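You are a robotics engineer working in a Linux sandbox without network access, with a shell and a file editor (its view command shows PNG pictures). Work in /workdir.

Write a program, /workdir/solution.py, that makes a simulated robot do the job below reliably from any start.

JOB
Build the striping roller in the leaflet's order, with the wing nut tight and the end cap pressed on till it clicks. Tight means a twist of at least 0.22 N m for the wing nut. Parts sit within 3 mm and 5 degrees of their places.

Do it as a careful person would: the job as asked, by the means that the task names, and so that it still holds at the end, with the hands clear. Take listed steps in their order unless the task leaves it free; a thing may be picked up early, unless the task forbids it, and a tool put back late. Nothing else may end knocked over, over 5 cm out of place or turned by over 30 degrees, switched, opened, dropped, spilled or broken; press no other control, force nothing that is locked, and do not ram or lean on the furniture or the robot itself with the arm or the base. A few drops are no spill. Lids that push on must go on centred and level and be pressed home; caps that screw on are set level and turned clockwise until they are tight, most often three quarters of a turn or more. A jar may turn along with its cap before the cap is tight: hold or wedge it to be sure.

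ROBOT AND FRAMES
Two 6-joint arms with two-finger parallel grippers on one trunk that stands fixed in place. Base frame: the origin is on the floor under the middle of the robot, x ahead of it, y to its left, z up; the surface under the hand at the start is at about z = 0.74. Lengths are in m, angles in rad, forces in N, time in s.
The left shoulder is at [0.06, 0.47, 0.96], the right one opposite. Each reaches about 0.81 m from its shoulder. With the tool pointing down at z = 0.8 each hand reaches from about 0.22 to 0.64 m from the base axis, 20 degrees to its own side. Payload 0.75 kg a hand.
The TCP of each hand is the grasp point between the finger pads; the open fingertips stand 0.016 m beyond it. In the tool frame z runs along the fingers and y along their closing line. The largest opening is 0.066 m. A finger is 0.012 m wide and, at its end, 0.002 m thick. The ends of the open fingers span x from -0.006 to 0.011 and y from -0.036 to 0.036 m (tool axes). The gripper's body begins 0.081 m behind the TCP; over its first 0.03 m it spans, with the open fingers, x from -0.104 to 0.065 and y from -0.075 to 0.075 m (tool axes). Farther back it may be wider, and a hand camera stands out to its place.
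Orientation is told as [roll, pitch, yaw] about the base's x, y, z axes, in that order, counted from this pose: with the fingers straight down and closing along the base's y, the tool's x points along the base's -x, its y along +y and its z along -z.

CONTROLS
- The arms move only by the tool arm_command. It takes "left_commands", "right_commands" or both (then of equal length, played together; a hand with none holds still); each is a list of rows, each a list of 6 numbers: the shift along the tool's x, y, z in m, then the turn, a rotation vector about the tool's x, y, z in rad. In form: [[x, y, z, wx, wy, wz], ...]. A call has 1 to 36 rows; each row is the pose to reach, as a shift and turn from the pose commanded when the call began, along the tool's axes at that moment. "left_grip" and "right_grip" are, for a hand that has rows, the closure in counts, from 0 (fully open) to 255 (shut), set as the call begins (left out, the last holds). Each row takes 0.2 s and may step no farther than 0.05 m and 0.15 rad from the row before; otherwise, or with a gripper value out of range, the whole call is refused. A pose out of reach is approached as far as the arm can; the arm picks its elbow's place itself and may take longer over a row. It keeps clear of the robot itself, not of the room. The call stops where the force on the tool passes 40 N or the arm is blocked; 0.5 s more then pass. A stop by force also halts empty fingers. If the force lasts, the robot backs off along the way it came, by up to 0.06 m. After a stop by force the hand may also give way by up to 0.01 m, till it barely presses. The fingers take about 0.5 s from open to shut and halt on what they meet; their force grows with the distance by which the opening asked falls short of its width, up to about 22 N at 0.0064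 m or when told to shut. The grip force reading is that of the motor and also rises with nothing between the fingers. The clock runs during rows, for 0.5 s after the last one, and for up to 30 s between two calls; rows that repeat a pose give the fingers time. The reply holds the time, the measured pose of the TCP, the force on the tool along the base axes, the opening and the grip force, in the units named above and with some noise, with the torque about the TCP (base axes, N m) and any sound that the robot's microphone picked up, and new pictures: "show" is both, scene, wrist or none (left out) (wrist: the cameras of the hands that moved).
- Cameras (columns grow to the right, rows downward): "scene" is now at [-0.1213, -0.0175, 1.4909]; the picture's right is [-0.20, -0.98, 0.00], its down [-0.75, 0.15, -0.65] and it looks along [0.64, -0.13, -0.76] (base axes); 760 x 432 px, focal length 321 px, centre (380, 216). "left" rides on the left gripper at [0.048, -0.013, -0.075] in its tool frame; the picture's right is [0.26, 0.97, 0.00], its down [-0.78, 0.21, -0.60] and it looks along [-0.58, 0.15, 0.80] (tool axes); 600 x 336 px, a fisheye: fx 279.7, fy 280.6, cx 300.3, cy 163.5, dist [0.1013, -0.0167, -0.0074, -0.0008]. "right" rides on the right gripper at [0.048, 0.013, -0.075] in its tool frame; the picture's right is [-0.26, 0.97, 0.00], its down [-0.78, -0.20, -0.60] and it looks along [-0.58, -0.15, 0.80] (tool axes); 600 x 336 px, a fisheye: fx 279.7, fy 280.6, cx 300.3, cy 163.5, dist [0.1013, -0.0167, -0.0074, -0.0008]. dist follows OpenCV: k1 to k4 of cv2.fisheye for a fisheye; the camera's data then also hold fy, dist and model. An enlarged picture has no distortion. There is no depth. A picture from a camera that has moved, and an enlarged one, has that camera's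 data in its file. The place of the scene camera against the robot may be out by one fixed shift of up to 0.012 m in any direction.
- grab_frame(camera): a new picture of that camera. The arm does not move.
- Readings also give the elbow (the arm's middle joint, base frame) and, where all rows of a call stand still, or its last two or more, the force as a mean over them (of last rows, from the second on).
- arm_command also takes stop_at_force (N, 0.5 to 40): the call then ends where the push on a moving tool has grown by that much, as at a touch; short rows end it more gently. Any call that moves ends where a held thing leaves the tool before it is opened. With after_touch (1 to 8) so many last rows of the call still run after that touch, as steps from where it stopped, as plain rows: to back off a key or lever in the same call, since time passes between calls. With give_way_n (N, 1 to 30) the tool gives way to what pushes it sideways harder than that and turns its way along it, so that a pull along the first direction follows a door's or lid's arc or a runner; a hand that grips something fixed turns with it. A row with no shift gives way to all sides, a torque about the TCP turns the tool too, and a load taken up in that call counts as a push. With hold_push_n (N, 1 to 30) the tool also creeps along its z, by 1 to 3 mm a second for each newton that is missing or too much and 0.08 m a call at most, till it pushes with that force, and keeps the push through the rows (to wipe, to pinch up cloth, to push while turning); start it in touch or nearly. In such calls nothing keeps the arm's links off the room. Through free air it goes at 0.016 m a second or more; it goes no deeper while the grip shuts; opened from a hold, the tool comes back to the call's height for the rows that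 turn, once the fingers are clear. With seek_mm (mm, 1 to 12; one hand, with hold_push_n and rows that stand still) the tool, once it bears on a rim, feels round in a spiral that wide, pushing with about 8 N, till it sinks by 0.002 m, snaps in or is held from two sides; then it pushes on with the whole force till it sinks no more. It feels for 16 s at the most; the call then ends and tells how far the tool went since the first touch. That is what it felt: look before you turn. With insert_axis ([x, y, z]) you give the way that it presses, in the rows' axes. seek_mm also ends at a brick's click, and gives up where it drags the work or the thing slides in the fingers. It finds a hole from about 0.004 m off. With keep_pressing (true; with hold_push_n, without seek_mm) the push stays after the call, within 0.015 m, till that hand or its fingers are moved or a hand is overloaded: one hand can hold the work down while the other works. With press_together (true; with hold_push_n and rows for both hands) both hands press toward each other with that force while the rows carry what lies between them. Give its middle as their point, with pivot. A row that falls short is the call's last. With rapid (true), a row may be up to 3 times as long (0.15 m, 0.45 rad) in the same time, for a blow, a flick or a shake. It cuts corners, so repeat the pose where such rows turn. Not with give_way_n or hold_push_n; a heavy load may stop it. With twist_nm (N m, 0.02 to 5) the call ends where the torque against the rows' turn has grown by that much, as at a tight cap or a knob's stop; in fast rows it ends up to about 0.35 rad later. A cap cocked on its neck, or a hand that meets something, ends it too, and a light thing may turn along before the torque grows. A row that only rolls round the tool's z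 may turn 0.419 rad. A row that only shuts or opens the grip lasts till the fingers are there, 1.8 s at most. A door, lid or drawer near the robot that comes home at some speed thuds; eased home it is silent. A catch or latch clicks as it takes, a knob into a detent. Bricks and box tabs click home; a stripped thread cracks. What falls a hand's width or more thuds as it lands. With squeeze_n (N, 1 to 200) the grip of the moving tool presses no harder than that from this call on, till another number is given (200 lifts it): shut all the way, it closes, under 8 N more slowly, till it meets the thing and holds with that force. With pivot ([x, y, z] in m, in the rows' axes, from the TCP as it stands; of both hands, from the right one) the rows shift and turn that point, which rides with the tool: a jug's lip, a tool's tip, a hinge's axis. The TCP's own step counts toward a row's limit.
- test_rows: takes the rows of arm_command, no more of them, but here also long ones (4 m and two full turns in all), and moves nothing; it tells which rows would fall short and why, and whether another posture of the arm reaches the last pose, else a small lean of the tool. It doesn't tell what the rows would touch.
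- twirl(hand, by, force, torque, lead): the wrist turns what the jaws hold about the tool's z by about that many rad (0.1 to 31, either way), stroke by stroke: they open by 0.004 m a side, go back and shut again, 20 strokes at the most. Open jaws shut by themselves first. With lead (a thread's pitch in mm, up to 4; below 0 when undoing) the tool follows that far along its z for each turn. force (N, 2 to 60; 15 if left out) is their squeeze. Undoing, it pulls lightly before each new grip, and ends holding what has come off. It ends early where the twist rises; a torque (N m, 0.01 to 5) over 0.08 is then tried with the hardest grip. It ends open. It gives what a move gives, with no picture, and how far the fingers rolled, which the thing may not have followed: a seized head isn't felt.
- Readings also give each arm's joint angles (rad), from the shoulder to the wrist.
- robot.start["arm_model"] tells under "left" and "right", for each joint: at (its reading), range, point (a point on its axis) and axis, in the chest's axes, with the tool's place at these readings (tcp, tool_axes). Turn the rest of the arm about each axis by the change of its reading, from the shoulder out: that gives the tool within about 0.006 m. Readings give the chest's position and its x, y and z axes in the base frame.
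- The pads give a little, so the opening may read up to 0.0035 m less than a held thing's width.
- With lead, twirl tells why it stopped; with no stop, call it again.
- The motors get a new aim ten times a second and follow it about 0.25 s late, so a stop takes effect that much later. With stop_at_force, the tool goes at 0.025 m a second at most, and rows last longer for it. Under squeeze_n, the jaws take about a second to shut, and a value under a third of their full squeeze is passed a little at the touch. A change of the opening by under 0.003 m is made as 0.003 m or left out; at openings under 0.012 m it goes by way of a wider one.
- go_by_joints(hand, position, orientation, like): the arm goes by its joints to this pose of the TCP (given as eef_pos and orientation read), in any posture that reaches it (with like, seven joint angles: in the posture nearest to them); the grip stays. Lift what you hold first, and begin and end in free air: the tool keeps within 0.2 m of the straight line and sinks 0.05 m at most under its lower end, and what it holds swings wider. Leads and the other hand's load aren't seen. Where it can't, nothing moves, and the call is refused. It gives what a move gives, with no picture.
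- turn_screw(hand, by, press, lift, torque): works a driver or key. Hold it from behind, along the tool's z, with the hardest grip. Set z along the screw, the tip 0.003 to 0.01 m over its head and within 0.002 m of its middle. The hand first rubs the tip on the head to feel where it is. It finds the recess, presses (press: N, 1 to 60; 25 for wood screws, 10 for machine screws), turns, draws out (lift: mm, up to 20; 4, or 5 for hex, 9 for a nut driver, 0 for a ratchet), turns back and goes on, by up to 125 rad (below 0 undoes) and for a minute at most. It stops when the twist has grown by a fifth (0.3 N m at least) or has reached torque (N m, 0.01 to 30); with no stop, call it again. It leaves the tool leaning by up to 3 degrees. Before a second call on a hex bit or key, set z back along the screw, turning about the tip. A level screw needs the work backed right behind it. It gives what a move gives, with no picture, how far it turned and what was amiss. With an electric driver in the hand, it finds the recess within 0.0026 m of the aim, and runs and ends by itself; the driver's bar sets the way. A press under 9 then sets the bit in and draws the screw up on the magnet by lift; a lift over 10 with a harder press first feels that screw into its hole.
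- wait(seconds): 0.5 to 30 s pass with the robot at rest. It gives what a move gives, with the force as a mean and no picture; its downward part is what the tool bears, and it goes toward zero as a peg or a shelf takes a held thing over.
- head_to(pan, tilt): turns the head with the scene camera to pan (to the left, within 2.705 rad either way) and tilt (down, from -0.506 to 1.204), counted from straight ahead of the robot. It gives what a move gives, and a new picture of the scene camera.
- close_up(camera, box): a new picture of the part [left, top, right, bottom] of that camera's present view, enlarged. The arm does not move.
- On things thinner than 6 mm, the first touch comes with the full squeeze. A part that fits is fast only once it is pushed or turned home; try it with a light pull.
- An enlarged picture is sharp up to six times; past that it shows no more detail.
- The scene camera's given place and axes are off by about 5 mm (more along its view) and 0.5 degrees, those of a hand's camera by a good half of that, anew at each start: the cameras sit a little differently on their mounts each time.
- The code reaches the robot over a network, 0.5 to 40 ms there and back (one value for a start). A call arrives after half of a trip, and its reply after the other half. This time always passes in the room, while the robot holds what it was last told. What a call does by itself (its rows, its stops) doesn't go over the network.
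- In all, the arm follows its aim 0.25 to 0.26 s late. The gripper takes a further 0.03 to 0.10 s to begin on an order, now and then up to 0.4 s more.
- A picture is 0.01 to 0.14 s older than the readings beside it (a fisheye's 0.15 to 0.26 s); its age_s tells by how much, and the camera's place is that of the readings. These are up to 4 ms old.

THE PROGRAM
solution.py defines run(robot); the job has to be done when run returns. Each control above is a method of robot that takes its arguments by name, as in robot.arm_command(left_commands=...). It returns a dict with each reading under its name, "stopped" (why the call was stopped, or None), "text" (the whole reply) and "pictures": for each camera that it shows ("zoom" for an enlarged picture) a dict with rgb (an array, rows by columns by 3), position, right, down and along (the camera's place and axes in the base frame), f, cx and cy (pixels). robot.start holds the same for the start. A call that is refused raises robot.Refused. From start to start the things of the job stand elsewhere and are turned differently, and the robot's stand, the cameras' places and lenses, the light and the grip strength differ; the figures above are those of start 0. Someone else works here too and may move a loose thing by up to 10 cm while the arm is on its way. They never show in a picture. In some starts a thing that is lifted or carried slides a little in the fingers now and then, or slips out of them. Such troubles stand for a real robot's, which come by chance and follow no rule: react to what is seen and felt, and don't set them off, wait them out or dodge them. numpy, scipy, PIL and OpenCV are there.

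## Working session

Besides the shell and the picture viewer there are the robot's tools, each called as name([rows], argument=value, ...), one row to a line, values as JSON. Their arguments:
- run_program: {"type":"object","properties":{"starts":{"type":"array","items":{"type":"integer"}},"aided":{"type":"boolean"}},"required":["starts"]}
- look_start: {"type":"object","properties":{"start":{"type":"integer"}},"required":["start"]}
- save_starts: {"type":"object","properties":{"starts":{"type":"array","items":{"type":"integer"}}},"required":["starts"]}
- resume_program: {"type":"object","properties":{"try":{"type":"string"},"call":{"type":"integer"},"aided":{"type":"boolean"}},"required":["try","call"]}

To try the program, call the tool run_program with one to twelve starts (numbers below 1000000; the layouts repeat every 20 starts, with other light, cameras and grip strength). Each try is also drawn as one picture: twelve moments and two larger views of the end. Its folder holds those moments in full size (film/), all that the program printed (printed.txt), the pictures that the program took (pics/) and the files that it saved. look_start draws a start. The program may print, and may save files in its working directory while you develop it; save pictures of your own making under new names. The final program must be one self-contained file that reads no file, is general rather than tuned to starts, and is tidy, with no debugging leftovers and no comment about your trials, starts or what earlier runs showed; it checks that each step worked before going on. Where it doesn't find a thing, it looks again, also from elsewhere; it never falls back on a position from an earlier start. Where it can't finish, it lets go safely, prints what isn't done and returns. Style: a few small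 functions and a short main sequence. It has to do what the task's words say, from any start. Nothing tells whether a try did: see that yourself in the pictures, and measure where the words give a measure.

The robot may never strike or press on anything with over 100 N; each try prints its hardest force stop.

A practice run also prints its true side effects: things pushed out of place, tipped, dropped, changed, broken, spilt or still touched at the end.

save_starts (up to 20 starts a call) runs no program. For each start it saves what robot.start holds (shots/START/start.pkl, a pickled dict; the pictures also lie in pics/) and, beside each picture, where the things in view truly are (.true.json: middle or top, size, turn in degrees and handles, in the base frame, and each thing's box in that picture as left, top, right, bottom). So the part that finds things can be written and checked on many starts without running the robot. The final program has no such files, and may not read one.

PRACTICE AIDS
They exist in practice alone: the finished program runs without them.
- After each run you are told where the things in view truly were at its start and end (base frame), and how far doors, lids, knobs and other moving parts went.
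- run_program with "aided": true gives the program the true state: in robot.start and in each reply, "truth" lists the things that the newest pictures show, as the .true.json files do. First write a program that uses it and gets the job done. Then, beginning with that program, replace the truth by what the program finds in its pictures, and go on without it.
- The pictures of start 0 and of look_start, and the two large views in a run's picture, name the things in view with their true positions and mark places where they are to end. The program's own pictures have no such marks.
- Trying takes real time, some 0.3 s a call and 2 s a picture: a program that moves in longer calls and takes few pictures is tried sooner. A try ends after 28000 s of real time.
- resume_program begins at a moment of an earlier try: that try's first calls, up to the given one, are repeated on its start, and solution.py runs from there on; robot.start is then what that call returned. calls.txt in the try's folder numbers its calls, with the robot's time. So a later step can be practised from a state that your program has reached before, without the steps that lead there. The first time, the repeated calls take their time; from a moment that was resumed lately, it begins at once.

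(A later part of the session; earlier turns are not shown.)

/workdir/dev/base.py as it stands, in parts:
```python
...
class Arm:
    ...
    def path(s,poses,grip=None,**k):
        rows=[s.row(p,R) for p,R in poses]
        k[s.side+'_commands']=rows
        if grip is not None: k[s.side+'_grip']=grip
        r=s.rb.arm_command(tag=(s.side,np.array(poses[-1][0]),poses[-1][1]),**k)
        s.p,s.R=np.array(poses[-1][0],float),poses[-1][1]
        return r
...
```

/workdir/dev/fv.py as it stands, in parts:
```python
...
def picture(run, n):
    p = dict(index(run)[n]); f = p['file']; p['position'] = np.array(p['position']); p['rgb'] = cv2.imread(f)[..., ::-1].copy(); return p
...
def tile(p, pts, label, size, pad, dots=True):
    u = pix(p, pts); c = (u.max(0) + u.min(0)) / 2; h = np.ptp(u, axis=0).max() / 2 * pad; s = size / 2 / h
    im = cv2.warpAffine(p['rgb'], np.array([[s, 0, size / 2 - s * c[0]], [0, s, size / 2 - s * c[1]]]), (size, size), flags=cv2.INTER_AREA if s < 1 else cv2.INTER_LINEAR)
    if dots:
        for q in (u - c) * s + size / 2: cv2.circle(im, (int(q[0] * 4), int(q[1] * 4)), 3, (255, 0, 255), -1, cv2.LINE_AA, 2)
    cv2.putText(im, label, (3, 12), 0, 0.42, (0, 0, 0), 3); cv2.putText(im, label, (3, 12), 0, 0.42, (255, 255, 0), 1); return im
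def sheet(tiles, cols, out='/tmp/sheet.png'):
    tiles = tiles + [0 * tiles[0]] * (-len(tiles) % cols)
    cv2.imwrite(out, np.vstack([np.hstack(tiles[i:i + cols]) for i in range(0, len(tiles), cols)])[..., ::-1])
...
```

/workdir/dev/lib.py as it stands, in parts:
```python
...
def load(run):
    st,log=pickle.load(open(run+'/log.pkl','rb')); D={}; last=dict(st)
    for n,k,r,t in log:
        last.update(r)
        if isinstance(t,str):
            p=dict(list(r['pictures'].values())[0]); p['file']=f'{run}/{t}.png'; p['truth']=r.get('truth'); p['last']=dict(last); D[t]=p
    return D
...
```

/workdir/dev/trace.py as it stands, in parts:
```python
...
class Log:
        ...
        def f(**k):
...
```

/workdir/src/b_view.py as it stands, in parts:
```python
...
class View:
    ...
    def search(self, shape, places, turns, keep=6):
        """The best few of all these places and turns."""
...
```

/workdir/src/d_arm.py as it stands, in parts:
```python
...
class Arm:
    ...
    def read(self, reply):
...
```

```bash
cd /workdir; for s in 10 11 12 13 14 15 16 17; do echo == $s; grep -E "HITCH|>>" runs/035_start$s/log.txt | cut -c1-170 | head -24; done
```

```text
== 10
   >> 129 None ['heard: thud'] [-4.2, -3.3, 0.7] [0.09, -0.11, 0.06]
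   >> 201 None ['heard: thud'] [1.3, 2.2, 2.5] [-0.07, 0.16, 0.01]
   >> 353 None ['heard: thud'] [-0.2, 0.7, 2.0] [-0.1, 0.14, -0.01]
  #800 t1014 check_load HITCH the wing nut has slipped fits 285 [0.25, 0.42]
  #800 t1014 pick HITCH the wing nut has slipped fits 281 [0.62, 0.71, 0.68, 0.68, 0.25, 0.42]
  #861 t1106 check_load HITCH the wing nut has slipped fits 296 [0.36, 0.43]
  #861 t1106 pick HITCH the wing nut has slipped fits 292 [0.58, 0.59, 0.69, 0.72, 0.36, 0.43]
  #927 t1206 check_load HITCH the wing nut has slipped fits 309 [0.44, 0.45]
  #990 t1303 check_load HITCH the wing nut has slipped fits 322 [0.22, 0.49]
  #990 t1303 pick HITCH the wing nut has slipped fits 318 [0.6, 0.72, 0.69, 0.7, 0.22, 0.49]
  #1052 t1397 check_load HITCH the wing nut has slipped fits 333 [0.48, 0.39]
  #1052 t1397 pick HITCH the wing nut has slipped fits 329 [0.59, 0.54, 0.47, 0.53, 0.48, 0.39]
  #1158 t1541 see_nut HITCH the wing nut is not seen on the axle fits 374 [0.23, 0.38, 0.35, 0.47, 0.44, 0.43]
  #1220 t1657 see_nut HITCH the wing nut is not seen on the axle fits 507 [0.35, 0.36, 0.35, 0.31, 0.49, 0.52]
== 11
   >> 66 None ['heard: thud'] [1.8, 0.7, 3.3] [-0.05, 0.2, -0.01]
  #103 t147 pick HITCH the narrow ring was moved fits 30 [0.75, 0.07]
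   >> 347 None ['heard: thud'] [0.9, -0.2, 2.2] [-0.14, 0.14, 0.01]
   >> 456 None ['heard: thud'] [1.0, 1.0, 0.7] [-0.02, 0.13, -0.01]
  #929 t1175 check_load HITCH the wing nut has slipped fits 307 [0.45, 0.35]
  #929 t1175 pick HITCH the wing nut has slipped fits 303 [0.62, 0.59, 0.55, 0.59, 0.45, 0.35]
  #981 t1255 first_look HITCH the wing nut was not found fits 314 [0.53]
  #981 t1255 pick HITCH the wing nut was not found fits 314 [0.53]
   >> 1347 None ['heard: snap'] [3.8, 3.2, 16.7] [0.11, -0.26, 0.02]
== 12
   >> 59 None ['heard: thud'] [-2.4, -2.0, 0.9] [0.03, -0.13, 0.01]
   >> 343 None ['heard: thud'] [2.1, 1.0, 0.6] [-0.04, 0.17, -0.02]
  #478 t618 pick HITCH the narrow ring was moved fits 174 [0.75, 0.06]
== 13
   >> 72 None ['heard: thud'] [0.6, -0.7, 1.6] [-0.04, -0.01, -0.03]
   >> 284 None ['heard: thud'] [1.1, 1.2, 1.7] [-0.15, 0.1, 0.01]
== 14
   >> 74 None ['heard: thud'] [0.6, 0.9, 2.6] [-0.08, 0.19, 0.01]
   >> 213 None ['heard: thud'] [-3.6, -2.1, 0.6] [0.1, -0.18, 0.03]
   >> 301 None ['heard: thud'] [-2.7, -2.2, 1.2] [0.05, -0.14, -0.03]
  #412 t515 choose HITCH no wide ring was seen within reach fits 148 []
  #422 t524 choose HITCH no wide ring was seen within reach fits 148 []
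  #432 t532 choose HITCH no wide ring was seen within reach fits 148 []
  #442 t541 choose HITCH no wide ring was seen within reach fits 148 []
  #452 t550 choose HITCH no wide ring was seen within reach fits 148 []
== 15
   >> 66 None ['heard: thud'] [-4.1, -2.8, 0.6] [0.16, -0.07, 0.01]
   >> 306 None ['heard: thud'] [-5.1, -1.8, 1.2] [0.06, -0.16, -0.01]
   >> 376 None ['heard: thud'] [-2.9, -2.2, 1.7] [0.06, -0.18, 0.01]
  #1052 t1446 see_nut HITCH the wing nut is not seen on the axle fits 587 [0.34, 0.36, 0.4, 0.32, 0.52, 0.43]
== 16
   >> 240 None ['heard: thud'] [-5.7, -4.0, 0.5] [0.09, -0.22, 0.0]
   >> 319 None ['heard: thud'] [-1.8, -2.5, 0.9] [0.09, -0.02, -0.02]
  #330 t417 pick HITCH the long spacer was moved fits 112 [0.72, 0.14]
  #342 t435 pick HITCH the long spacer was moved fits 114 [0.7, 0.13]
  #354 t454 pick HITCH the long spacer was moved fits 116 [0.7, 0.12]
  #366 t472 pick HITCH the long spacer was moved fits 118 [0.69, 0.13]
  #378 t490 pick HITCH the long spacer was moved fits 120 [0.71, 0.11]
  #390 t508 pick HITCH the long spacer was moved fits 122 [0.7, 0.12]
== 17
   >> 215 None ['heard: thud'] [0.6, 0.3, 2.3] [-0.04, 0.07, 0.0]
   >> 339 None ['heard: thud'] [1.5, 0.3, 2.1] [-0.05, 0.16, 0.02]
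```

```bash
cd /workdir; sed -n '/POINT long spacer/,$p' runs/035_start16/log.txt | head -14 | cut -c1-200; sed -n '/POINT wide ring/,$p' runs/035_start14/log.txt | head -16 | cut -c1-200; cat > /tmp/v2.py <<'EOF'
import sys; sys.path.insert(0,'/workdir/dev')
from fv import *
T=[]
for spec in sys.argv[3:]:
    run,sel=spec.split('='); run='runs/'+run
    F=pickle.load(open(run+'/fits.pkl','rb'))
    T+=[tile(picture(run,F[i][0]),F[i][2][1]+F[i][1]@F[i][2][2].T,f'{run.split("t")[-1]}: {i} {F[i][2][0]:.2f}',int(sys.argv[1]),float(sys.argv[2])) for i in eval('np.r_[%s]'%sel)]
sheet(T,min(len(T),1400//int(sys.argv[1])))
EOF
python3 /tmp/v2.py 340 4 035_start16=112:116 035_start14=144:148
```

```text
POINT long spacer #322 t402
  #325 t409 choose f112 [] long spacer right [ 0.2916 -0.0653] 0.84 room 11.5 10
  #328 t415 first_look f112 [0.72] [67.2, 15.5, -8.5] [0.0364 0.0276 0.999 ]
  #330 t417 pick HITCH the long spacer was moved fits 112 [0.72, 0.14]
  #331 t419 recover f114 [] left
  #336 t427 recover f114 [] right
  #337 t427 choose f114 [] long spacer right [ 0.2916 -0.0653] 0.84 room 11.4 10
  #340 t433 first_look f114 [0.7] [69.2, 14.6, -8.1] [0.0277 0.0316 0.9991]
  #342 t435 pick HITCH the long spacer was moved fits 114 [0.7, 0.13]
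  #343 t437 recover f116 [] left
  #348 t445 recover f116 [] right
  #349 t445 choose f116 [] long spacer right [ 0.2916 -0.0653] 0.84 room 11.4 10
  #352 t451 first_look f116 [0.7] [68.0, 14.8, -8.1] [0.0291 0.0314 0.9991]
  #354 t454 pick HITCH the long spacer was moved fits 116 [0.7, 0.12]
POINT wide ring #348 t436
  #351 t443 choose f127 [] wide ring right [ 0.3303 -0.1436] 0.88 room 35.3 9
  #354 t448 first_look f127 [0.8] [-12.6, -2.3, 4.1] [-0.0285 -0.008   0.9996]
  #365 t459 check_load f131 [0.82] 0.0444 [1.0, 0.5, 8.2] ([0.32, -0.15, 0.815], 0, -135.0)
  #365 t459 pick f127  [0.85, 0.82, 0.82]
  #368 t464 check_load f132 [0.8] 0.0444 [0.8, 0.6, 8.4] ([0.607, -0.034, 0.959], 1, -148.0)
  #370 t468 watch f133 [0.73] [-0.1, 0.1, -0.5]
  #373 t469 gauge f134 [0.8, 0.76, 0.83] e [0.2, 1.0] gap 11.2 lean [-1.2, 0.0] ([0.605, -0.04, 0.951], 1, -150.0)
  #381 t478 gauge f137 [0.79, 0.95, 0.78] e [0.2, 0.7] gap 0.9 lean [-2.0, -0.1] ([0.605, -0.039, 0.941], 2, -150.0)
  #389 t486 gauge f140 [0.79, 0.97, 0.76] e [0.7, 0.0] gap 2.6 lean [-2.2, -0.0] ([0.604, -0.039, 0.943], 2, -150.0)
  #398 t496 gauge f143 [0.78, 0.97, 0.69] e [0.6, -0.4] gap -4.8 lean [-1.5, -0.2] ([0.604, -0.039, 0.935], 2, -150.0)
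  #403 t503 watch f146 [0.48] [0.0, 0.0, 0.0]
  #403 t503 on_axle f146 [0.48, 0.19] False -1.1 108.0 ([0.605, -0.039, 0.914], 0, -149.0)
  #412 t515 choose HITCH no wide ring was seen within reach fits 148 []
  #413 t516 recover f148 [] left
  #414 t518 recover f148 [] right
```

View /tmp/sheet.png

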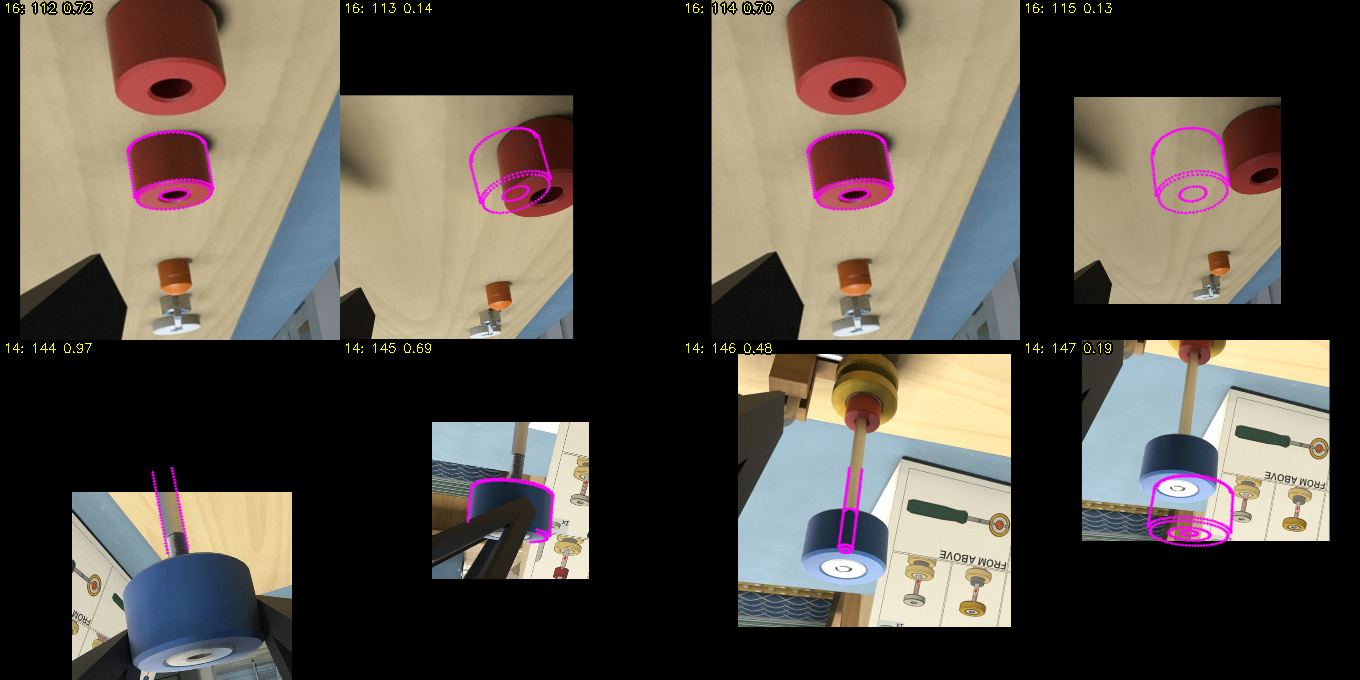

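```bash
cd /workdir; cat > /tmp/p1.py <<'EOF'
import sys,re,glob; sys.path.insert(0,'/workdir/dev')
from fv import *
for run in sorted(glob.glob('runs/%s_*'%sys.argv[1])):
    F=pickle.load(open(run+'/fits.pkl','rb')); A=[];D=[];G=[]
    for l in open(run+'/log.txt'):
        m=re.search(r'first_look f(\d+)',l)
        if m:
            i=int(m[1]); A.append([1000*np.linalg.norm(F[i+k+1][2][1]-F[i+k][2][1]) for k in range(3) if i+3<len(F)])
        m=re.search(r'on_axle f\d+ \[(.*?)\] (\w+) (\S+) (\S+)',l)
        if m: D.append('%s:%.0f'%(m[1].split(',')[-1].strip()[1:],float(m[3])-float(m[4])))
        if 'POINT' in l: G.append(0)
        if ' gauge ' in l: G[-1]+=1
    print(run[-7:],'step1',' '.join('%.0f'%a[0] for a in A if a),'| step2 max',np.sort([a[1] for a in A if a])[-3:].round(),'\n   on_axle',' '.join(D),'\n   gauges',G)
EOF
python3 /tmp/p1.py 035; cat dev/strokes.py
```

```text
start10 step1 5 2 3 1 3 1 2 14 11 9 1 4 1 10 1 4 1 5 1 6 0 5 0 5 0 5 1 6 1 6 | step2 max [2. 3. 3.] 
   on_axle .65:-3 .7:-2 .54:-0 .7:-2 .65:-1 .7:-2 .63:-2 .68:-1 .67:1 .8:1 .77:0 .43:-13 .77:-6 
   gauges [3, 4, 3, 9, 3, 5, 4, 3, 3, 4, 4, 3, 0]
start11 step1 1 3 22 3 2 5 6 3 1 3 1 2 3 3 4 6 4 2 4 2 9 2 5 5 11 4 | step2 max [  3.   3. 100.] 
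   on_axle .66:-6 .67:-4 .55:-7 .71:-5 .59:-2 .71:-3 .74:-2 .71:-3 .69:1 .8:1 .76:1 .73:-7 .84:-7 
   gauges [3, 3, 3, 7, 5, 3, 3, 3, 5, 7, 8, 10, 0, 5]
start12 step1 2 10 2 11 3 6 3 3 2 1 7 17 3 9 6 9 2 8 3 3 3 | step2 max [ 4.  5. 64.] 
   on_axle .65:-4 .67:-3 .54:-2 .7:-4 .65:-1 .71:-2 .64:-2 .69:-2 .59:2 .82:2 .74:1 .69:-7 
   gauges [3, 5, 3, 6, 3, 5, 3, 8, 6, 4, 4, 3, 0]
start13 step1 1 3 2 1 1 1 1 5 2 4 2 1 2 2 2 1 2 1 1 1 | step2 max [2. 2. 2.] 
   on_axle .64:-2 .64:-1 .57:-11 .67:0 .61:2 .66:2 .67:2 .66:0 .59:-0 .73:1 .73:0 .56:-7 
   gauges [4, 3, 3, 4, 5, 4, 3, 4, 3, 3, 5, 3, 0]
start14 step1 1 2 1 4 6 1 1 3 1 | step2 max [1. 1. 3.] 
   on_axle .65:-0 .66:0 .64:1 .68:1 .66:2 .19:-109 
   gauges [6, 3, 3, 4, 4, 4]
start15 step1 2 4 2 4 8 2 1 6 3 4 2 2 4 7 2 2 10 2 5 3 | step2 max [2. 2. 3.] 
   on_axle .64:-3 .63:-4 .58:-1 .66:-3 .53:-2 .66:-3 .6:-1 .64:-2 .69:3 .77:2 .69:2 .66:-5 
   gauges [3, 4, 3, 6, 6, 4, 3, 3, 3, 9, 3, 3, 0]
start16 step1 9 2 4 3 8 2 5 25 8 21 22 8 | step2 max [21. 22. 26.] 
   on_axle .64:-1 .71:0 .63:1 .7:0 
   gauges [3, 3, 7, 5, 0]
start17 step1 9 2 5 4 8 3 5 11 12 10 1 9 2 7 2 7 2 9 2 12 | step2 max [3. 3. 3.] 
   on_axle .65:0 .64:2 .61:4 .67:1 .6:0 .69:3 .81:-52 .67:3 .66:1 .76:1 .71:0 .74:-7 
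   gauges [3, 4, 3, 3, 4, 9, 3, 12, 4, 7, 3, 4, 0]
import sys,re
L=open(sys.argv[1]+'/log.txt').read().split('\n'); a=int(sys.argv[2]); b=int(sys.argv[3]); k=0; cur=''
for l in L:
    m=re.search(r'#(\d+) t(\d+) see_nut f\d+ \[([\d.]+).*tip (\[.*?\]) wings (\S+) gap (\S+) (.*)',l)
    if m: cur=f'#{m[1]} t{m[2]} s{m[3]} tip{m[4]} w{m[5]} g{m[6]} {m[7]}'; continue
    m=re.search(r'sweep f\d+ \[\] (\S+) -> (\S+) (\S+) (.*)',l)
    if m and float(m[3])<0.06:
        k+=1
        if a<=k<b: print(k,cur,'|',m[1],m[3],m[4])
    elif '>>' in l and a<=k<b: print('     ',cur,'|',re.sub(r"\['.*'\]",'',l)[:75],l[-42:])
    elif ('HITCH' in l and 'sweep' not in l or 'recover' in l) and a<=k<b: print(l[:150])
```

```bash
cd /workdir; sed -n '/POINT tighten/,$p' runs/035_start13/log.txt | cut -c1-190 | awk 'NR<12 || (NR>100 && NR<135)'
```

```text
POINT tighten #836 t1037
  #840 t1044 see_nut f287 [0.45, 0.62, 0.71, 0.64] [-0.1, 0.9, 1.7] tip [-0.5, -1.9, 24.2] wings 3 gap 7.3 ([0.604, -0.039, 0.916], 0, 42.0)
  #841 t1045 sweep f291 [] 0 -> 0 0.0659 [2.7, 1.5, 2.8] [-0.05, 0.16, 0.02]
  #842 t1045 see_nut f291 [0.44, 0.59, 0.68, 0.69] [-0.4, -0.8, -2.5] tip [-1.1, -1.1, 14.7] wings 3 gap 7.3 ([0.604, -0.039, 0.916], 0, 42.0)
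  #843 t1048 sweep f295 [] 0 -> -33 0.0659 [-11.5, -11.5, -1.6] [0.1, -0.1, 0.11]
  #844 t1048 see_nut f295 [0.29, 0.62, 0.71, 0.69] [-1.1, -0.7, -3.8] tip [-0.2, 2.9, 17.5] wings 3 gap 7.4 ([0.604, -0.039, 0.916], 0, 42.0)
  #845 t1051 sweep f299 [] -33 -> 33 0.0659 [-13.6, -8.1, -1.8] [0.0, -0.12, -0.14]
  #846 t1051 see_nut f299 [0.49, 0.62, 0.65, 0.71] [-1.2, 0.3, 3.3] tip [0.3, -4.1, 10.4] wings 3 gap 7.9 ([0.604, -0.039, 0.916], 0, 42.0)
  #847 t1052 sweep f303 [] 33 -> 33 0.0659 [17.4, 9.4, -0.3] [-0.12, 0.13, 0.11]
  #848 t1052 see_nut f303 [0.39, 0.49, 0.66, 0.67] [0.1, -0.6, -0.4] tip [-0.2, 0.4, 6.2] wings 2 gap 7.7 ([0.604, -0.039, 0.916], 0, 42.0)
  #849 t1054 sweep f307 [] 33 -> 21 0.0659 [14.3, 8.4, -0.7] [-0.02, 0.16, 0.09]
  #939 t1267 see_nut f431 [0.36, 0.53, 0.64, 0.64] [0.1, 0.1, 1.9] tip [-1.0, -2.8, 2.0] wings -11 gap 1.3 ([0.605, -0.039, 0.91], 0, -151.0)
  #940 t1271 sweep f435 [] 10 -> -33 0.0159 [-10.3, -11.3, 0.1] [0.25, -0.06, 0.12]
  #941 t1275 sweep f435 [] -33 -> 33 0.0659 [-13.8, -8.0, -0.4] [0.01, -0.17, -0.12]
  #942 t1275 see_nut f435 [0.45, 0.71, 0.74, 0.61] [-0.4, 0.1, -3.0] tip [-0.2, -3.2, 7.4] wings -54 gap 1.5 ([0.604, -0.039, 0.91], 0, 164.0)
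  #943 t1276 sweep f439 [] 33 -> 33 0.0659 [3.3, 1.5, 2.6] [-0.13, 0.11, 0.07]
  #944 t1276 see_nut f439 [0.39, 0.64, 0.66, 0.59] [-0.6, -0.4, -0.5] tip [-1.3, -1.2, -0.9] wings -50 gap 1.5 ([0.604, -0.039, 0.91], 0, 164.0)
  #945 t1278 sweep f443 [] 33 -> 33 0.0659 [16.4, 9.3, -0.2] [-0.13, 0.13, 0.09]
  #946 t1278 see_nut f443 [0.52, 0.68, 0.71, 0.6] [0.3, -0.1, 1.6] tip [0.4, 0.1, 10.3] wings -55 gap 1.5 ([0.604, -0.039, 0.91], 0, 164.0)
  #947 t1279 sweep f447 [] 33 -> 33 0.0659 [4.7, 2.0, 1.9] [0.0, 0.15, 0.1]
  #948 t1279 see_nut f447 [0.41, 0.67, 0.69, 0.59] [-0.0, -0.7, -1.7] tip [-1.1, 0.3, 0.8] wings -55 gap 1.5 ([0.604, -0.039, 0.91], 0, 164.0)
  #949 t1281 sweep f451 [] 33 -> 33 0.0659 [-6.7, -2.5, 0.0] [0.02, 0.03, -0.03]
  #950 t1281 see_nut f451 [0.58, 0.67, 0.69, 0.6] [-0.5, -0.6, 0.4] tip [-0.9, -0.0, 0.8] wings -55 gap 1.5 ([0.604, -0.039, 0.91], 0, 164.0)
  #951 t1282 sweep f455 [] 33 -> 33 0.0659 [11.3, 6.5, -1.7] [-0.05, 0.14, 0.1]
  #952 t1282 see_nut f455 [0.44, 0.68, 0.7, 0.59] [0.6, -0.4, 2.5] tip [-1.5, -0.9, 5.8] wings -55 gap 1.6 ([0.604, -0.039, 0.91], 0, 164.0)
  #953 t1287 sweep f459 [] 33 -> -33 0.0067 [-8.6, -9.1, 3.5] [0.04, -0.1, 0.04]
  #954 t1291 sweep f459 [] -33 -> 33 0.0659 [-13.4, -7.3, 0.0] [0.0, -0.18, -0.07]
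  #955 t1291 see_nut f459 [0.53, 0.7, 0.72, 0.6] [-0.1, 0.5, -2.2] tip [-1.1, -2.8, 6.3] wings -55 gap 1.4 ([0.604, -0.039, 0.91], 0, 165.0)
  #956 t1295 sweep f463 [] 33 -> -33 0.0403 [-10.6, -11.7, 1.3] [0.26, 0.01, 0.13]
  #957 t1299 sweep f463 [] -33 -> 33 0.0655 [-14.2, -7.2, -0.3] [0.0, -0.16, -0.13]
  #958 t1299 see_nut f463 [0.39, 0.66, 0.66, 0.61] [-0.1, -0.6, -0.4] tip [-0.7, -2.3, 3.4] wings 57 gap 1.3 ([0.605, -0.039, 0.91], 0, 98.0)
  #959 t1303 sweep f467 [] 33 -> -33 0.0155 [-11.4, -11.4, -0.3] [0.31, -0.09, 0.12]
  #960 t1306 sweep f467 [] -33 -> 10 0.0655 [-10.8, -7.4, -0.1] [0.02, -0.19, -0.02]
  #961 t1306 see_nut f467 [0.48, 0.52, 0.61, 0.6] [0.3, 0.4, 2.4] tip [-1.8, -3.0, 1.4] wings -11 gap 0.6 ([0.605, -0.039, 0.909], 0, 29.0)
  #962 t1310 sweep f471 [] 10 -> -33 0.0155 [-10.9, -11.2, -3.6] [0.28, -0.02, 0.13]
  #963 t1314 sweep f471 [] -33 -> 33 0.0659 [-13.6, -5.7, -0.6] [-0.01, -0.16, -0.13]
  #964 t1314 see_nut f471 [0.43, 0.69, 0.71, 0.6] [-0.4, 1.5, -3.2] tip [-1.3, -3.4, 8.0] wings -55 gap 0.8 ([0.604, -0.038, 0.909], 0, -16.0)
  #965 t1315 sweep f475 [] 33 -> 33 0.0659 [-7.9, -4.4, 1.2] [-0.1, 0.1, 0.12]
  #966 t1315 see_nut f475 [0.43, 0.69, 0.72, 0.58] [-0.3, -0.0, 0.1] tip [-0.2, -1.9, 4.2] wings -55 gap 1.0 ([0.604, -0.038, 0.909], 0, -16.0)
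  #967 t1319 sweep f479 [] 33 -> -33 0.0403 [-10.7, -11.1, 1.2] [0.24, -0.09, 0.14]
  #968 t1323 sweep f479 [] -33 -> 33 0.0659 [-13.4, -7.0, -0.2] [-0.02, -0.16, -0.14]
  #969 t1323 see_nut f479 [0.3, 0.65, 0.64, 0.59] [-1.0, -0.5, 0.5] tip [-1.0, -2.0, 2.0] wings 56 gap 0.9 ([0.604, -0.038, 0.909], 0, -84.0)
  #970 t1327 sweep f483 [] 33 -> -33 0.0155 [-11.2, -11.9, -0.4] [0.29, -0.01, 0.13]
  #971 t1331 sweep f483 [] -33 -> 9 0.0655 [-6.4, -4.3, 0.4] [-0.03, -0.1, -0.02]
  #972 t1331 see_nut f483 [0.44, 0.52, 0.64, 0.61] [1.1, -0.1, 1.9] tip [-1.8, -1.8, 2.7] wings -11 gap 0.0 ([0.605, -0.039, 0.909], 0, -152.0)
```

```bash
cd /workdir; for s in 13 11; do echo == $s; python3 dev/strokes.py runs/035_start$s 0 200 | sed -e 's/(\[0.60., -0.0.., /z/' -e 's/\], 0, / /' | cut -c1-150 | awk 'NR%3==1 && NR<30 || NR>=30 && NR<58'; done
```

```text
== 13
       |    >> 72 None  [0.6, -0.7, 1.6] [-0.04, -0.01, -0.03] d'] [0.6, -0.7, 1.6] [-0.04, -0.01, -0.03]
2 #853 t1061 s0.56 tip[-1.4, -4.2, 4.0] w-55 g7.5 z0.915 -17.0) | 33 0.0403 [-10.3, -11.9, 0.0] [0.26, -0.05, 0.17]
5 #864 t1086 s0.56 tip[-1.5, -3.9, 6.5] w-53 g6.8 z0.915 166.0) | 33 0.0403 [-10.1, -11.5, 1.2] [0.34, -0.07, 0.12]
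8 #875 t1110 s0.53 tip[-0.5, -4.6, 4.6] w-54 g6.3 z0.914 -14.0) | 33 0.0403 [-11.1, -11.1, 1.1] [0.22, -0.02, 0.14]
11 #884 t1133 s0.53 tip[-0.5, -3.7, 6.6] w-55 g5.7 z0.914 164.0) | 33 0.0403 [-12.2, -10.3, 1.0] [0.21, -0.04, 0.11]
14 #893 t1156 s0.49 tip[-0.4, -2.9, 6.6] w-54 g5.0 z0.913 -15.0) | 33 0.0403 [-10.5, -11.3, 1.6] [0.21, -0.09, 0.12]
17 #904 t1180 s0.53 tip[-1.2, -0.2, 6.3] w-56 g4.4 z0.912 164.0) | 33 0.0403 [-10.3, -11.8, 1.3] [0.34, -0.07, 0.1]
20 #913 t1203 s0.46 tip[-1.1, -3.5, 6.6] w-55 g3.7 z0.912 -16.0) | 33 0.0403 [-10.3, -11.3, 1.4] [0.2, -0.04, 0.12]
23 #922 t1227 s0.5 tip[-0.3, -3.3, 6.2] w-55 g3.1 z0.911 165.0) | 33 0.0403 [-10.1, -11.1, 0.9] [0.21, -0.08, 0.09]
26 #933 t1252 s0.44 tip[-0.5, -3.8, 6.1] w-54 g2.2 z0.91 -16.0) | 33 0.0403 [-10.5, -10.5, 0.8] [0.24, -0.07, 0.13]
28 #939 t1267 s0.36 tip[-1.0, -2.8, 2.0] w-11 g1.3 z0.91 -151.0) | 10 0.0159 [-10.3, -11.3, 0.1] [0.25, -0.06, 0.12]
29 #952 t1282 s0.44 tip[-1.5, -0.9, 5.8] w-55 g1.6 z0.91 164.0) | 33 0.0067 [-8.6, -9.1, 3.5] [0.04, -0.1, 0.04]
30 #955 t1291 s0.53 tip[-1.1, -2.8, 6.3] w-55 g1.4 z0.91 165.0) | 33 0.0403 [-10.6, -11.7, 1.3] [0.26, 0.01, 0.13]
31 #958 t1299 s0.39 tip[-0.7, -2.3, 3.4] w57 g1.3 z0.91 98.0) | 33 0.0155 [-11.4, -11.4, -0.3] [0.31, -0.09, 0.12]
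32 #961 t1306 s0.48 tip[-1.8, -3.0, 1.4] w-11 g0.6 z0.909 29.0) | 10 0.0155 [-10.9, -11.2, -3.6] [0.28, -0.02, 0.13]
33 #966 t1315 s0.43 tip[-0.2, -1.9, 4.2] w-55 g1.0 z0.909 -16.0) | 33 0.0403 [-10.7, -11.1, 1.2] [0.24, -0.09, 0.14]
34 #969 t1323 s0.3 tip[-1.0, -2.0, 2.0] w56 g0.9 z0.909 -84.0) | 33 0.0155 [-11.2, -11.9, -0.4] [0.29, -0.01, 0.13]
35 #972 t1331 s0.44 tip[-1.8, -1.8, 2.7] w-11 g0.0 z0.909 -152.0) | 9 0.0159 [-11.3, -12.6, -0.1] [0.19, -0.12, 0.11]
36 #975 t1339 s0.5 tip[-0.9, -3.4, 6.4] w-55 g0.3 z0.909 164.0) | 33 0.0403 [-10.1, -10.2, 1.7] [0.28, -0.06, 0.12]
37 #978 t1346 s0.39 tip[-2.1, -1.5, 2.3] w57 g0.0 z0.908 97.0) | 33 0.0155 [-9.6, -11.3, 0.3] [0.36, -0.13, 0.36]
38 #981 t1354 s0.47 tip[-1.4, -1.8, 2.1] w-10 g-0.3 z0.908 30.0) | 10 0.0163 [-11.4, -12.3, -0.1] [0.2, -0.01, 0.16]
39 #988 t1365 s0.46 tip[-1.0, 0.8, 6.3] w-23 g-0.3 z0.908 18.0) | -2 0.0067 [-11.2, -11.9, 1.6] [0.16, -0.05, 0.07]
40 #995 t1376 s0.41 tip[-1.4, 0.5, 5.5] w-21 g-0.4 z0.908 18.0) | -2 0.0037 [-9.2, -11.3, 0.3] [0.3, -0.05, 0.49]
41 #1002 t1387 s0.48 tip[-1.4, 0.7, 2.8] w-24 g-0.4 z0.908 15.0) | -5 0.0063 [-10.6, -11.6, 1.1] [0.19, -0.06, 0.18]
42 #1008 t1396 s0.42 tip[-1.2, 3.7, 1.8] w-27 g-0.5 z0.908 12.0) | -8 0.0166 [-10.8, -12.4, -3.2] [0.24, 0.0, 0.2]
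43 #1013 t1407 s0.33 tip[-1.0, 4.3, 1.3] w-28 g-0.4 z0.908 11.0) | -8 0.0166 [-10.3, -11.1, -1.7] [0.2, -0.05, 0.23]
44 #1018 t1417 s0.32 tip[-1.6, 4.7, 1.5] w-29 g-0.4 z0.908 10.0) | -10 0.0166 [-11.1, -12.6, -2.6] [0.22, -0.07, 0.22]
45 #1023 t1426 s0.5 tip[-1.4, 4.7, 1.6] w-30 g-0.4 z0.908 9.0) | -10 0.0166 [-9.3, -10.8, -1.7] [0.12, -0.05, 0.19]
46 #1028 t1436 s0.5 tip[-0.9, 4.7, 2.2] w-30 g-0.3 z0.908 9.0) | -11 0.0166 [-9.5, -11.8, -2.8] [0.23, -0.01, 0.23]
47 #1035 t1447 s0.44 tip[-1.1, 0.1, 6.0] w-30 g-0.3 z0.908 9.0) | -11 0.0059 [-9.5, -11.3, 1.0] [0.18, -0.04, 0.23]
48 #1042 t1457 s0.41 tip[-1.1, 1.0, 3.6] w-28 g-0.4 z0.908 11.0) | -9 0.0063 [-10.7, -10.9, 1.0] [0.2, -0.06, 0.23]
  #1049 t1471 recover f609 [] right
49 #1064 t1487 s0.35 tip[-0.7, 4.0, 4.2] w-28 g-0.6 z0.908 11.0) | -8 0.0166 [-7.9, -10.6, 0.3] [0.15, -0.05, 0.17]
50 #1069 t1497 s0.42 tip[-0.7, 3.5, 3.4] w-29 g-0.3 z0.908 11.0) | -9 0.0166 [-9.3, -10.2, -0.1] [0.23, -0.03, 0.22]
51 #1074 t1506 s0.39 tip[-0.1, 2.9, 5.1] w-29 g-0.4 z0.908 10.0) | -9 0.0166 [-10.4, -10.8, -0.4] [0.18, -0.05, 0.23]
52 #1079 t1516 s0.43 tip[-0.6, 2.5, 5.3] w-29 g-0.3 z0.908 10.0) | -10 0.0166 [-10.1, -12.1, -0.5] [0.17, -0.06, 0.25]
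53 #1084 t1526 s0.44 tip[0.6, 2.7, 4.7] w-31 g-0.3 z0.908 10.0) | -10 0.0166 [-11.5, -12.0, -0.4] [0.18, -0.1, 0.26]
54 #1089 t1535 s0.41 tip[0.3, 1.6, 4.6] w-30 g-0.3 z0.908 9.0) | -10 0.0166 [-9.7, -10.9, 0.5] [0.15, -0.09, 0.27]
== 11
       |    >> 66 None  [1.8, 0.7, 3.3] [-0.05, 0.2, -0.01] thud'] [1.8, 0.7, 3.3] [-0.05, 0.2, -0.01]
  #109 t157 recover f32 [] right
  #929 t1175 check_load HITCH the wing nut has slipped fits 307 [0.45, 0.35]
  #947 t1203 recover f309 [] right
  #982 t1261 recover f315 [] left
2 #1157 t1475 s0.54 tip[0.5, -3.0, 3.2] w-50 g7.3 z0.915 -12.0) | 33 0.0403 [-10.5, -11.0, -0.9] [0.07, -0.1, 0.14]
5 #1168 t1503 s0.5 tip[0.8, -2.4, 3.3] w-53 g6.8 z0.915 164.0) | 33 0.0405 [-9.7, -10.6, -0.5] [0.1, -0.05, 0.13]
8 #1177 t1529 s0.57 tip[1.5, -4.7, 3.3] w-55 g6.3 z0.914 -17.0) | 33 0.0405 [-8.2, -9.4, -0.6] [0.09, -0.1, 0.16]
11 #1186 t1554 s0.54 tip[2.2, -3.5, 1.7] w-54 g5.7 z0.914 164.0) | 33 0.0405 [-9.9, -11.9, -1.7] [0.09, -0.05, 0.13]
14 #1195 t1580 s0.53 tip[0.3, -2.5, 2.8] w-54 g4.9 z0.913 -16.0) | 33 0.0405 [-8.0, -9.4, -0.1] [0.12, -0.11, 0.15]
16 #1201 t1597 s0.37 tip[0.8, -5.4, 5.9] w-8 g4.1 z0.912 -151.0) | 14 0.0158 [-6.9, -9.1, -0.5] [0.13, -0.11, 0.14]
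17 #1204 t1605 s0.52 tip[1.4, -3.2, 3.0] w-55 g4.4 z0.912 163.0) | 33 0.0405 [-9.8, -10.9, 0.2] [0.06, -0.09, 0.14]
18 #1207 t1614 s0.37 tip[1.0, -3.4, 3.4] w59 g4.2 z0.912 98.0) | 33 0.0158 [-9.9, -10.9, 0.0] [0.18, -0.05, 0.14]
19 #1210 t1622 s0.48 tip[-2.0, -3.5, 5.8] w-8 g3.5 z0.912 29.0) | 12 0.0158 [-11.2, -11.7, 0.1] [0.1, 0.02, 0.13]
20 #1213 t1632 s0.52 tip[1.3, -3.5, 3.0] w-53 g3.7 z0.912 -16.0) | 33 0.0405 [-8.3, -10.7, -0.1] [0.04, -0.05, 0.17]
21 #1216 t1640 s0.42 tip[-0.0, -1.9, 2.4] w61 g3.4 ([0.605, -0.04, 0.911 -81.0) | 33 0.0158 [-9.0, -9.5, -0.5] [0.19, -0.04, 0.15]
22 #1219 t1648 s0.45 tip[0.6, -6.7, 5.1] w-9 g2.8 z0.911 -151.0) | 14 0.0158 [-8.1, -9.0, 0.0] [0.16, -0.03, 0.11]
23 #1222 t1656 s0.54 tip[2.0, -3.5, 1.8] w-55 g3.2 z0.911 163.0) | 33 0.0405 [-9.4, -11.5, -1.2] [0.06, -0.01, 0.14]
24 #1225 t1665 s0.33 tip[1.0, -3.1, 5.4] w59 g2.4 z0.911 96.0) | 33 0.0155 [-5.1, -8.0, -0.2] [0.23, -0.02, 0.16]
25 #1228 t1673 s0.3 tip[-0.1, -3.6, 5.7] w-8 g1.9 z0.911 29.0) | 12 0.0155 [-7.1, -7.6, -1.2] [0.27, -0.14, 0.18]
26 #1231 t1681 s0.52 tip[1.2, -4.9, 2.8] w-53 g2.1 z0.91 -16.0) | 33 0.0405 [-8.8, -10.0, 0.3] [0.11, -0.07, 0.13]
27 #1234 t1689 s0.33 tip[0.2, -2.6, 3.2] w59 g1.8 z0.91 -83.0) | 33 0.0158 [-8.8, -10.1, -1.0] [0.26, -0.16, 0.09]
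28 #1237 t1698 s0.44 tip[-0.9, -4.4, 5.0] w-8 g1.3 z0.91 -151.0) | 12 0.0155 [-6.8, -8.4, 0.1] [0.12, -0.04, 0.15]
29 #1240 t1707 s0.53 tip[1.9, -2.7, 4.3] w-54 g1.5 z0.91 164.0) | 33 0.0405 [-7.5, -8.9, -0.1] [0.1, -0.06, 0.15]
30 #1243 t1715 s0.38 tip[0.7, -3.2, 3.5] w60 g1.2 z0.91 98.0) | 33 0.0158 [-7.2, -9.7, 0.1] [0.2, -0.02, 0.15]
31 #1246 t1723 s0.42 tip[-1.2, -5.4, 5.4] w-8 g0.6 z0.909 29.0) | 13 0.0155 [-8.5, -10.9, 0.5] [0.15, -0.05, 0.13]
32 #1249 t1732 s0.55 tip[1.0, -2.8, 3.2] w-54 g1.0 z0.909 -17.0) | 33 0.0405 [-6.3, -7.7, -0.1] [-0.03, 0.0, 0.17]
33 #1252 t1740 s0.39 tip[1.1, -1.2, 4.2] w59 g0.7 ([0.605, -0.04, 0.909 -82.0) | 33 0.0155 [-8.8, -9.7, -0.7] [0.19, -0.08, 0.17]
34 #1255 t1749 s0.44 tip[-1.3, -5.8, 5.4] w-9 g0.1 z0.909 -151.0) | 12 0.0155 [-7.1, -7.7, 1.6] [0.12, 0.04, 0.11]
35 #1258 t1757 s0.54 tip[-0.6, -2.3, 4.1] w-53 g0.1 z0.909 165.0) | 33 0.0405 [-9.4, -10.3, -0.2] [0.1, -0.03, 0.15]
36 #1261 t1766 s0.44 tip[-1.4, -1.9, 2.9] w61 g-0.0 ([0.605, -0.04, 0.908 100.0) | 33 0.0158 [-8.3, -9.7, 0.0] [0.28, -0.1, 0.4]
37 #1264 t1774 s0.47 tip[-1.1, -5.2, 4.8] w-8 g-0.4 z0.908 30.0) | 14 0.0042 [-6.1, -7.4, -0.6] [0.22, -0.09, 0.49]
38 #1269 t1785 s0.48 tip[-0.3, 3.2, 4.0] w-22 g-0.3 z0.908 17.0) | -1 0.0164 [-8.2, -9.8, 0.0] [0.17, -0.05, 0.09]
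39 #1274 t1795 s0.53 tip[-1.1, 3.6, 4.6] w-20 g-0.3 z0.908 17.0) | -1 0.0034 [-2.6, -4.4, 0.8] [0.23, -0.02, 0.46]
  #1279 t1806 recover f545 [] right
      #1274 t1795 s0.53 tip[-1.1, 3.6, 4.6] w-20 g-0.3 z0.908 17.0) |    >> 1347 None  [3.8, 3.2, 16.7] [0.11, -0.26, 0.02] nap'] [3.8, 3.2, 16.7] [0.
```

```bash
cd /workdir; cat > dev/nut.py <<'EOF'
import sys,re
for run in sys.argv[1:]:
    L=open('runs/'+run+'/log.txt').read().split('POINT tighten')[-1].split('\n'); rows=[]; cur=None; tot=0; prev=None
    for l in L:
        m=re.search(r'#(\d+) t(\d+) see_nut f\d+ .*tip (\[.*?\]) wings (\S+) gap (\S+) \(\[.*, (\S+)\], \S+ (\S+)\)',l)
        if m:
            y=float(m[7]); tot+=0 if prev is None else (prev-y+90)%360-90; 
            if prev is None: first=y
            prev=y; cur=(m[1],m[3],m[4],tot); continue
        m=re.search(r'sweep f\d+ \[\] (\S+) -> (\S+) (\S+) (\[.*?\]) (\[.*?\])',l)
        if m and float(m[3])<0.06: rows.append((cur,m[1],float(m[3])*1000,m[4],m[5]))
        m=re.search(r'>> \d+ (stopped.*?);.*\] (\[.*?\]) (\[.*?\])$',l)
        if m: rows.append((cur,m[1][-40:],0,m[2],m[3]))
    print('==',run,'first yaw',first,'final',tot-2160,'n',len(rows))
    for r in [r for r in rows if r[0][3]>2160-140][:11]: print('  #%s tip%s w%s past %4.0f | from %s width %.1f %s %s'%(*r[0][:3],r[0][3]-2160,*r[1:]))
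EOF
python3 dev/nut.py 032_start1 032_start7 035_start12 035_start15 035_start17 035_start11 | cut -c1-150
```

```text
== 032_start1 first yaw 44.0 final 0.0 n 296
  #211 tip[0.4, -3.2, 1.1] w-56 past -122 | from 33 width 40.6 [-9.9, -11.9, -0.3] [0.1, -0.03, 0.13]
  #214 tip[0.2, -4.0, 1.8] w58 past  -56 | from 33 width 18.5 [-9.3, -12.0, -0.2] [0.47, -0.04, 0.78]
  #219 tip[-0.3, -2.4, 2.0] w2 past    0 | from 27 width 18.5 [-7.3, -10.7, -0.9] [0.5, -0.03, 0.89]
  #222 tip[-0.5, -3.7, 1.8] w3 past    0 | from 33 width 18.5 [-8.9, -12.1, 0.0] [0.48, -0.03, 0.93]
  #225 tip[0.6, -3.6, 1.0] w3 past    0 | from 32 width 18.5 [-9.4, -12.3, 0.0] [0.47, 0.05, 0.93]
  #228 tip[0.7, -4.1, 0.4] w3 past    0 | from 33 width 18.5 [-8.7, -10.6, -0.1] [0.5, -0.01, 0.88]
  #231 tip[0.2, -3.9, 3.6] w3 past    0 | from 32 width 17.2 [-7.3, -8.5, -0.4] [0.23, 0.06, 0.68]
  #234 tip[-1.0, -3.5, 2.3] w3 past    0 | from 33 width 18.5 [-3.0, -6.4, -0.3] [0.42, 0.08, 0.81]
  #237 tip[0.5, -4.3, 1.2] w3 past    0 | from 32 width 18.5 [-6.4, -10.5, -0.2] [0.39, -0.06, 0.86]
  #240 tip[-0.5, -4.0, 1.6] w3 past    0 | from 33 width 18.5 [-6.1, -10.6, 0.0] [0.42, 0.05, 0.85]
  #243 tip[0.2, -3.3, 2.7] w3 past    0 | from 32 width 18.5 [-8.6, -10.3, 0.0] [0.49, -0.03, 0.83]
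== 032_start7 first yaw 36.0 final 1.0 n 144
  #215 tip[1.0, -3.7, 2.4] w-54 past -128 | from 33 width 40.6 [-7.8, -9.8, -0.3] [0.21, -0.07, 0.14]
  #218 tip[0.4, -3.4, 1.3] w55 past  -59 | from 33 width 16.6 [-7.9, -11.3, -2.1] [0.43, -0.08, 0.82]
  #221 tip[0.4, -5.1, 2.0] w-4 past    1 | from 14 width 16.6 [-9.7, -11.6, -1.2] [0.41, -0.02, 0.84]
  #226 tip[0.4, 5.2, 3.4] w-5 past    1 | from nd): the torque grew by the amount asked width 0.0 [7.0, 8.9, 3.4] [0.12, 0.25, 0.21]
  #232 tip[-0.0, -2.9, 1.6] w-4 past    1 | from 20 width 16.9 [-8.8, -11.2, -1.1] [0.36, -0.01, 0.76]
  #237 tip[-0.4, 4.2, 5.2] w-5 past    1 | from nd): the torque grew by the amount asked width 0.0 [4.6, 4.6, 0.4] [0.07, 0.25, 0.2]
  #243 tip[-0.2, -4.2, 1.4] w-4 past    1 | from 20 width 16.6 [-7.4, -11.5, -2.0] [0.41, -0.03, 0.79]
  #248 tip[0.1, 4.0, 4.4] w-5 past    1 | from nd): the torque grew by the amount asked width 0.0 [9.4, 10.1, 3.5] [-0.09, 0.12, 0.2]
  #254 tip[-0.4, -2.9, 2.2] w-4 past    1 | from 20 width 16.8 [-8.5, -10.9, -1.5] [0.44, -0.01, 0.84]
  #259 tip[-0.9, 4.3, 4.0] w-5 past    1 | from nd): the torque grew by the amount asked width 0.0 [7.9, 8.9, 4.1] [-0.04, 0.14, 0.21]
  #265 tip[-0.2, -4.4, 2.2] w-4 past    1 | from 20 width 16.6 [-6.4, -9.5, -1.0] [0.44, -0.03, 0.85]
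== 035_start12 first yaw 58.0 final 41.0 n 92
  #1011 tip[1.2, -2.7, 2.7] w-54 past -106 | from 33 width 40.3 [-2.8, -4.1, 0.4] [-0.08, 0.06, 0.08]
  #1014 tip[1.1, -2.3, 4.0] w61 past  -41 | from 33 width 15.8 [-5.4, -6.2, -0.1] [0.19, 0.02, 0.42]
  #1017 tip[-1.1, -4.0, 6.2] w-6 past   26 | from 14 width 15.5 [-6.6, -9.0, 0.4] [0.17, -0.08, 0.35]
  #1022 tip[-0.4, 1.3, 5.5] w-6 past   26 | from 13 width 15.8 [-10.2, -11.0, 0.8] [0.21, -0.03, 0.37]
  #1027 tip[-0.5, 2.6, 5.5] w-6 past   26 | from 13 width 15.8 [-8.5, -11.3, 0.1] [0.21, -0.08, 0.33]
  #1032 tip[0.1, 2.6, 6.7] w-6 past   27 | from 13 width 15.5 [-7.7, -10.2, 0.8] [0.21, -0.01, 0.35]
  #1037 tip[0.2, 3.3, 6.0] w-6 past   27 | from 13 width 15.8 [-9.0, -11.2, 1.1] [0.23, 0.0, 0.36]
  #1042 tip[0.1, 2.8, 4.9] w-7 past   27 | from 13 width 15.8 [-8.8, -12.4, 0.6] [0.16, -0.12, 0.3]
  #1047 tip[0.1, 2.7, 5.1] w-7 past   27 | from 13 width 15.8 [-9.4, -11.5, 0.5] [0.21, -0.04, 0.34]
  #1052 tip[0.6, 2.1, 4.3] w-7 past   27 | from 12 width 15.8 [-8.8, -11.6, 1.0] [0.2, -0.03, 0.34]
  #1057 tip[-0.3, 1.5, 5.1] w-7 past   27 | from 12 width 15.8 [-9.4, -12.3, 0.8] [0.24, -0.03, 0.35]
== 035_start15 first yaw 36.0 final 30.0 n 75
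  #1026 tip[-0.7, -4.1, 4.3] w-53 past -127 | from 33 width 40.4 [-10.4, -10.9, 0.0] [0.26, -0.05, 0.15]
  #1029 tip[-0.0, -2.7, 2.9] w57 past  -59 | from 33 width 15.8 [-11.3, -13.3, 0.7] [0.28, -0.07, 0.31]
  #1032 tip[0.1, -1.4, 4.9] w-10 past    9 | from 10 width 16.4 [-9.8, -11.2, -0.1] [0.18, -0.01, 0.14]
  #1038 tip[-0.2, 2.5, 2.5] w-22 past   22 | from -3 width 16.4 [-10.7, -13.1, -0.1] [0.16, -0.02, 0.16]
  #1044 tip[-0.3, 3.8, 1.7] w-22 past   22 | from -3 width 16.4 [-10.5, -13.8, -0.2] [0.17, 0.0, 0.14]
  #1072 tip[-0.5, -1.1, 6.9] w-24 past   22 | from -3 width 3.2 [-9.5, -12.2, 1.2] [0.28, -0.07, 0.45]
  #1077 tip[0.3, 3.2, 3.2] w-25 past   25 | from -6 width 16.6 [-7.6, -8.9, 0.5] [0.14, 0.04, 0.19]
  #1082 tip[-1.4, 3.5, 1.9] w-26 past   25 | from -6 width 16.6 [-9.9, -11.9, -1.5] [0.15, 0.02, 0.21]
  #1087 tip[0.5, 4.6, 3.9] w-25 past   25 | from -6 width 16.6 [-9.6, -11.3, -0.7] [0.22, -0.05, 0.2]
  #1092 tip[0.4, 2.8, 2.2] w-26 past   25 | from -6 width 16.6 [-9.6, -12.3, -1.9] [0.22, 0.0, 0.23]
  #1097 tip[-0.3, 3.8, 4.5] w-26 past   26 | from -6 width 16.6 [-9.3, -11.9, 0.1] [0.19, -0.01, 0.23]
== 035_start17 first yaw 55.0 final 53.0 n 83
  #1125 tip[-0.5, -3.9, 3.2] w-55 past -111 | from 33 width 40.5 [-9.1, -9.8, -0.7] [-0.03, -0.06, 0.15]
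  #1128 tip[0.5, -1.8, 3.1] w62 past  -47 | from 33 width 15.7 [-9.8, -11.4, -0.2] [0.26, -0.09, 0.31]
  #1131 tip[-1.6, -4.6, 4.3] w-7 past   23 | from 15 width 16.2 [-9.0, -10.1, -0.1] [0.16, -0.02, 0.11]
  #1138 tip[-2.5, 1.8, 3.8] w-18 past   33 | from -0 width 16.2 [-9.0, -9.1, -0.5] [0.18, -0.03, 0.11]
  #1144 tip[-1.1, 2.6, 6.8] w-20 past   33 | from 2 width 3.5 [-6.5, -8.5, 0.0] [0.18, -0.11, 0.46]
  #1149 tip[-0.7, 6.4, 6.1] w-24 past   40 | from -5 width 3.2 [-9.4, -10.1, 2.7] [0.13, -0.07, 0.29]
  #1154 tip[0.2, 4.3, 6.6] w-27 past   42 | from -7 width 6.7 [-6.2, -6.4, 1.9] [0.04, -0.27, 0.14]
  #1159 tip[-0.7, 4.4, 5.4] w-38 past   51 | from -16 width 16.5 [-9.5, -9.3, 0.0] [0.22, -0.11, 0.23]
  #1164 tip[-1.6, 6.0, 6.1] w-37 past   52 | from -16 width 16.5 [-5.0, -5.5, 1.7] [0.15, -0.04, 0.2]
  #1169 tip[-1.4, 5.6, 5.9] w-37 past   52 | from -16 width 16.5 [-3.5, -5.0, 0.4] [0.1, 0.04, 0.14]
  #1174 tip[-0.2, 5.2, 4.5] w-37 past   52 | from -17 width 16.5 [-10.5, -10.6, 0.5] [0.11, -0.16, 0.24]
== 035_start11 first yaw 58.0 final 41.0 n 39
  #1258 tip[-0.6, -2.3, 4.1] w-53 past -107 | from 33 width 40.5 [-9.4, -10.3, -0.2] [0.1, -0.03, 0.15]
  #1261 tip[-1.4, -1.9, 2.9] w61 past  -42 | from 33 width 15.8 [-8.3, -9.7, 0.0] [0.28, -0.1, 0.4]
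  #1264 tip[-1.1, -5.2, 4.8] w-8 past   28 | from 14 width 4.2 [-6.1, -7.4, -0.6] [0.22, -0.09, 0.49]
  #1269 tip[-0.3, 3.2, 4.0] w-22 past   41 | from -1 width 16.4 [-8.2, -9.8, 0.0] [0.17, -0.05, 0.09]
  #1274 tip[-1.1, 3.6, 4.6] w-20 past   41 | from -1 width 3.4 [-2.6, -4.4, 0.8] [0.23, -0.02, 0.46]
```

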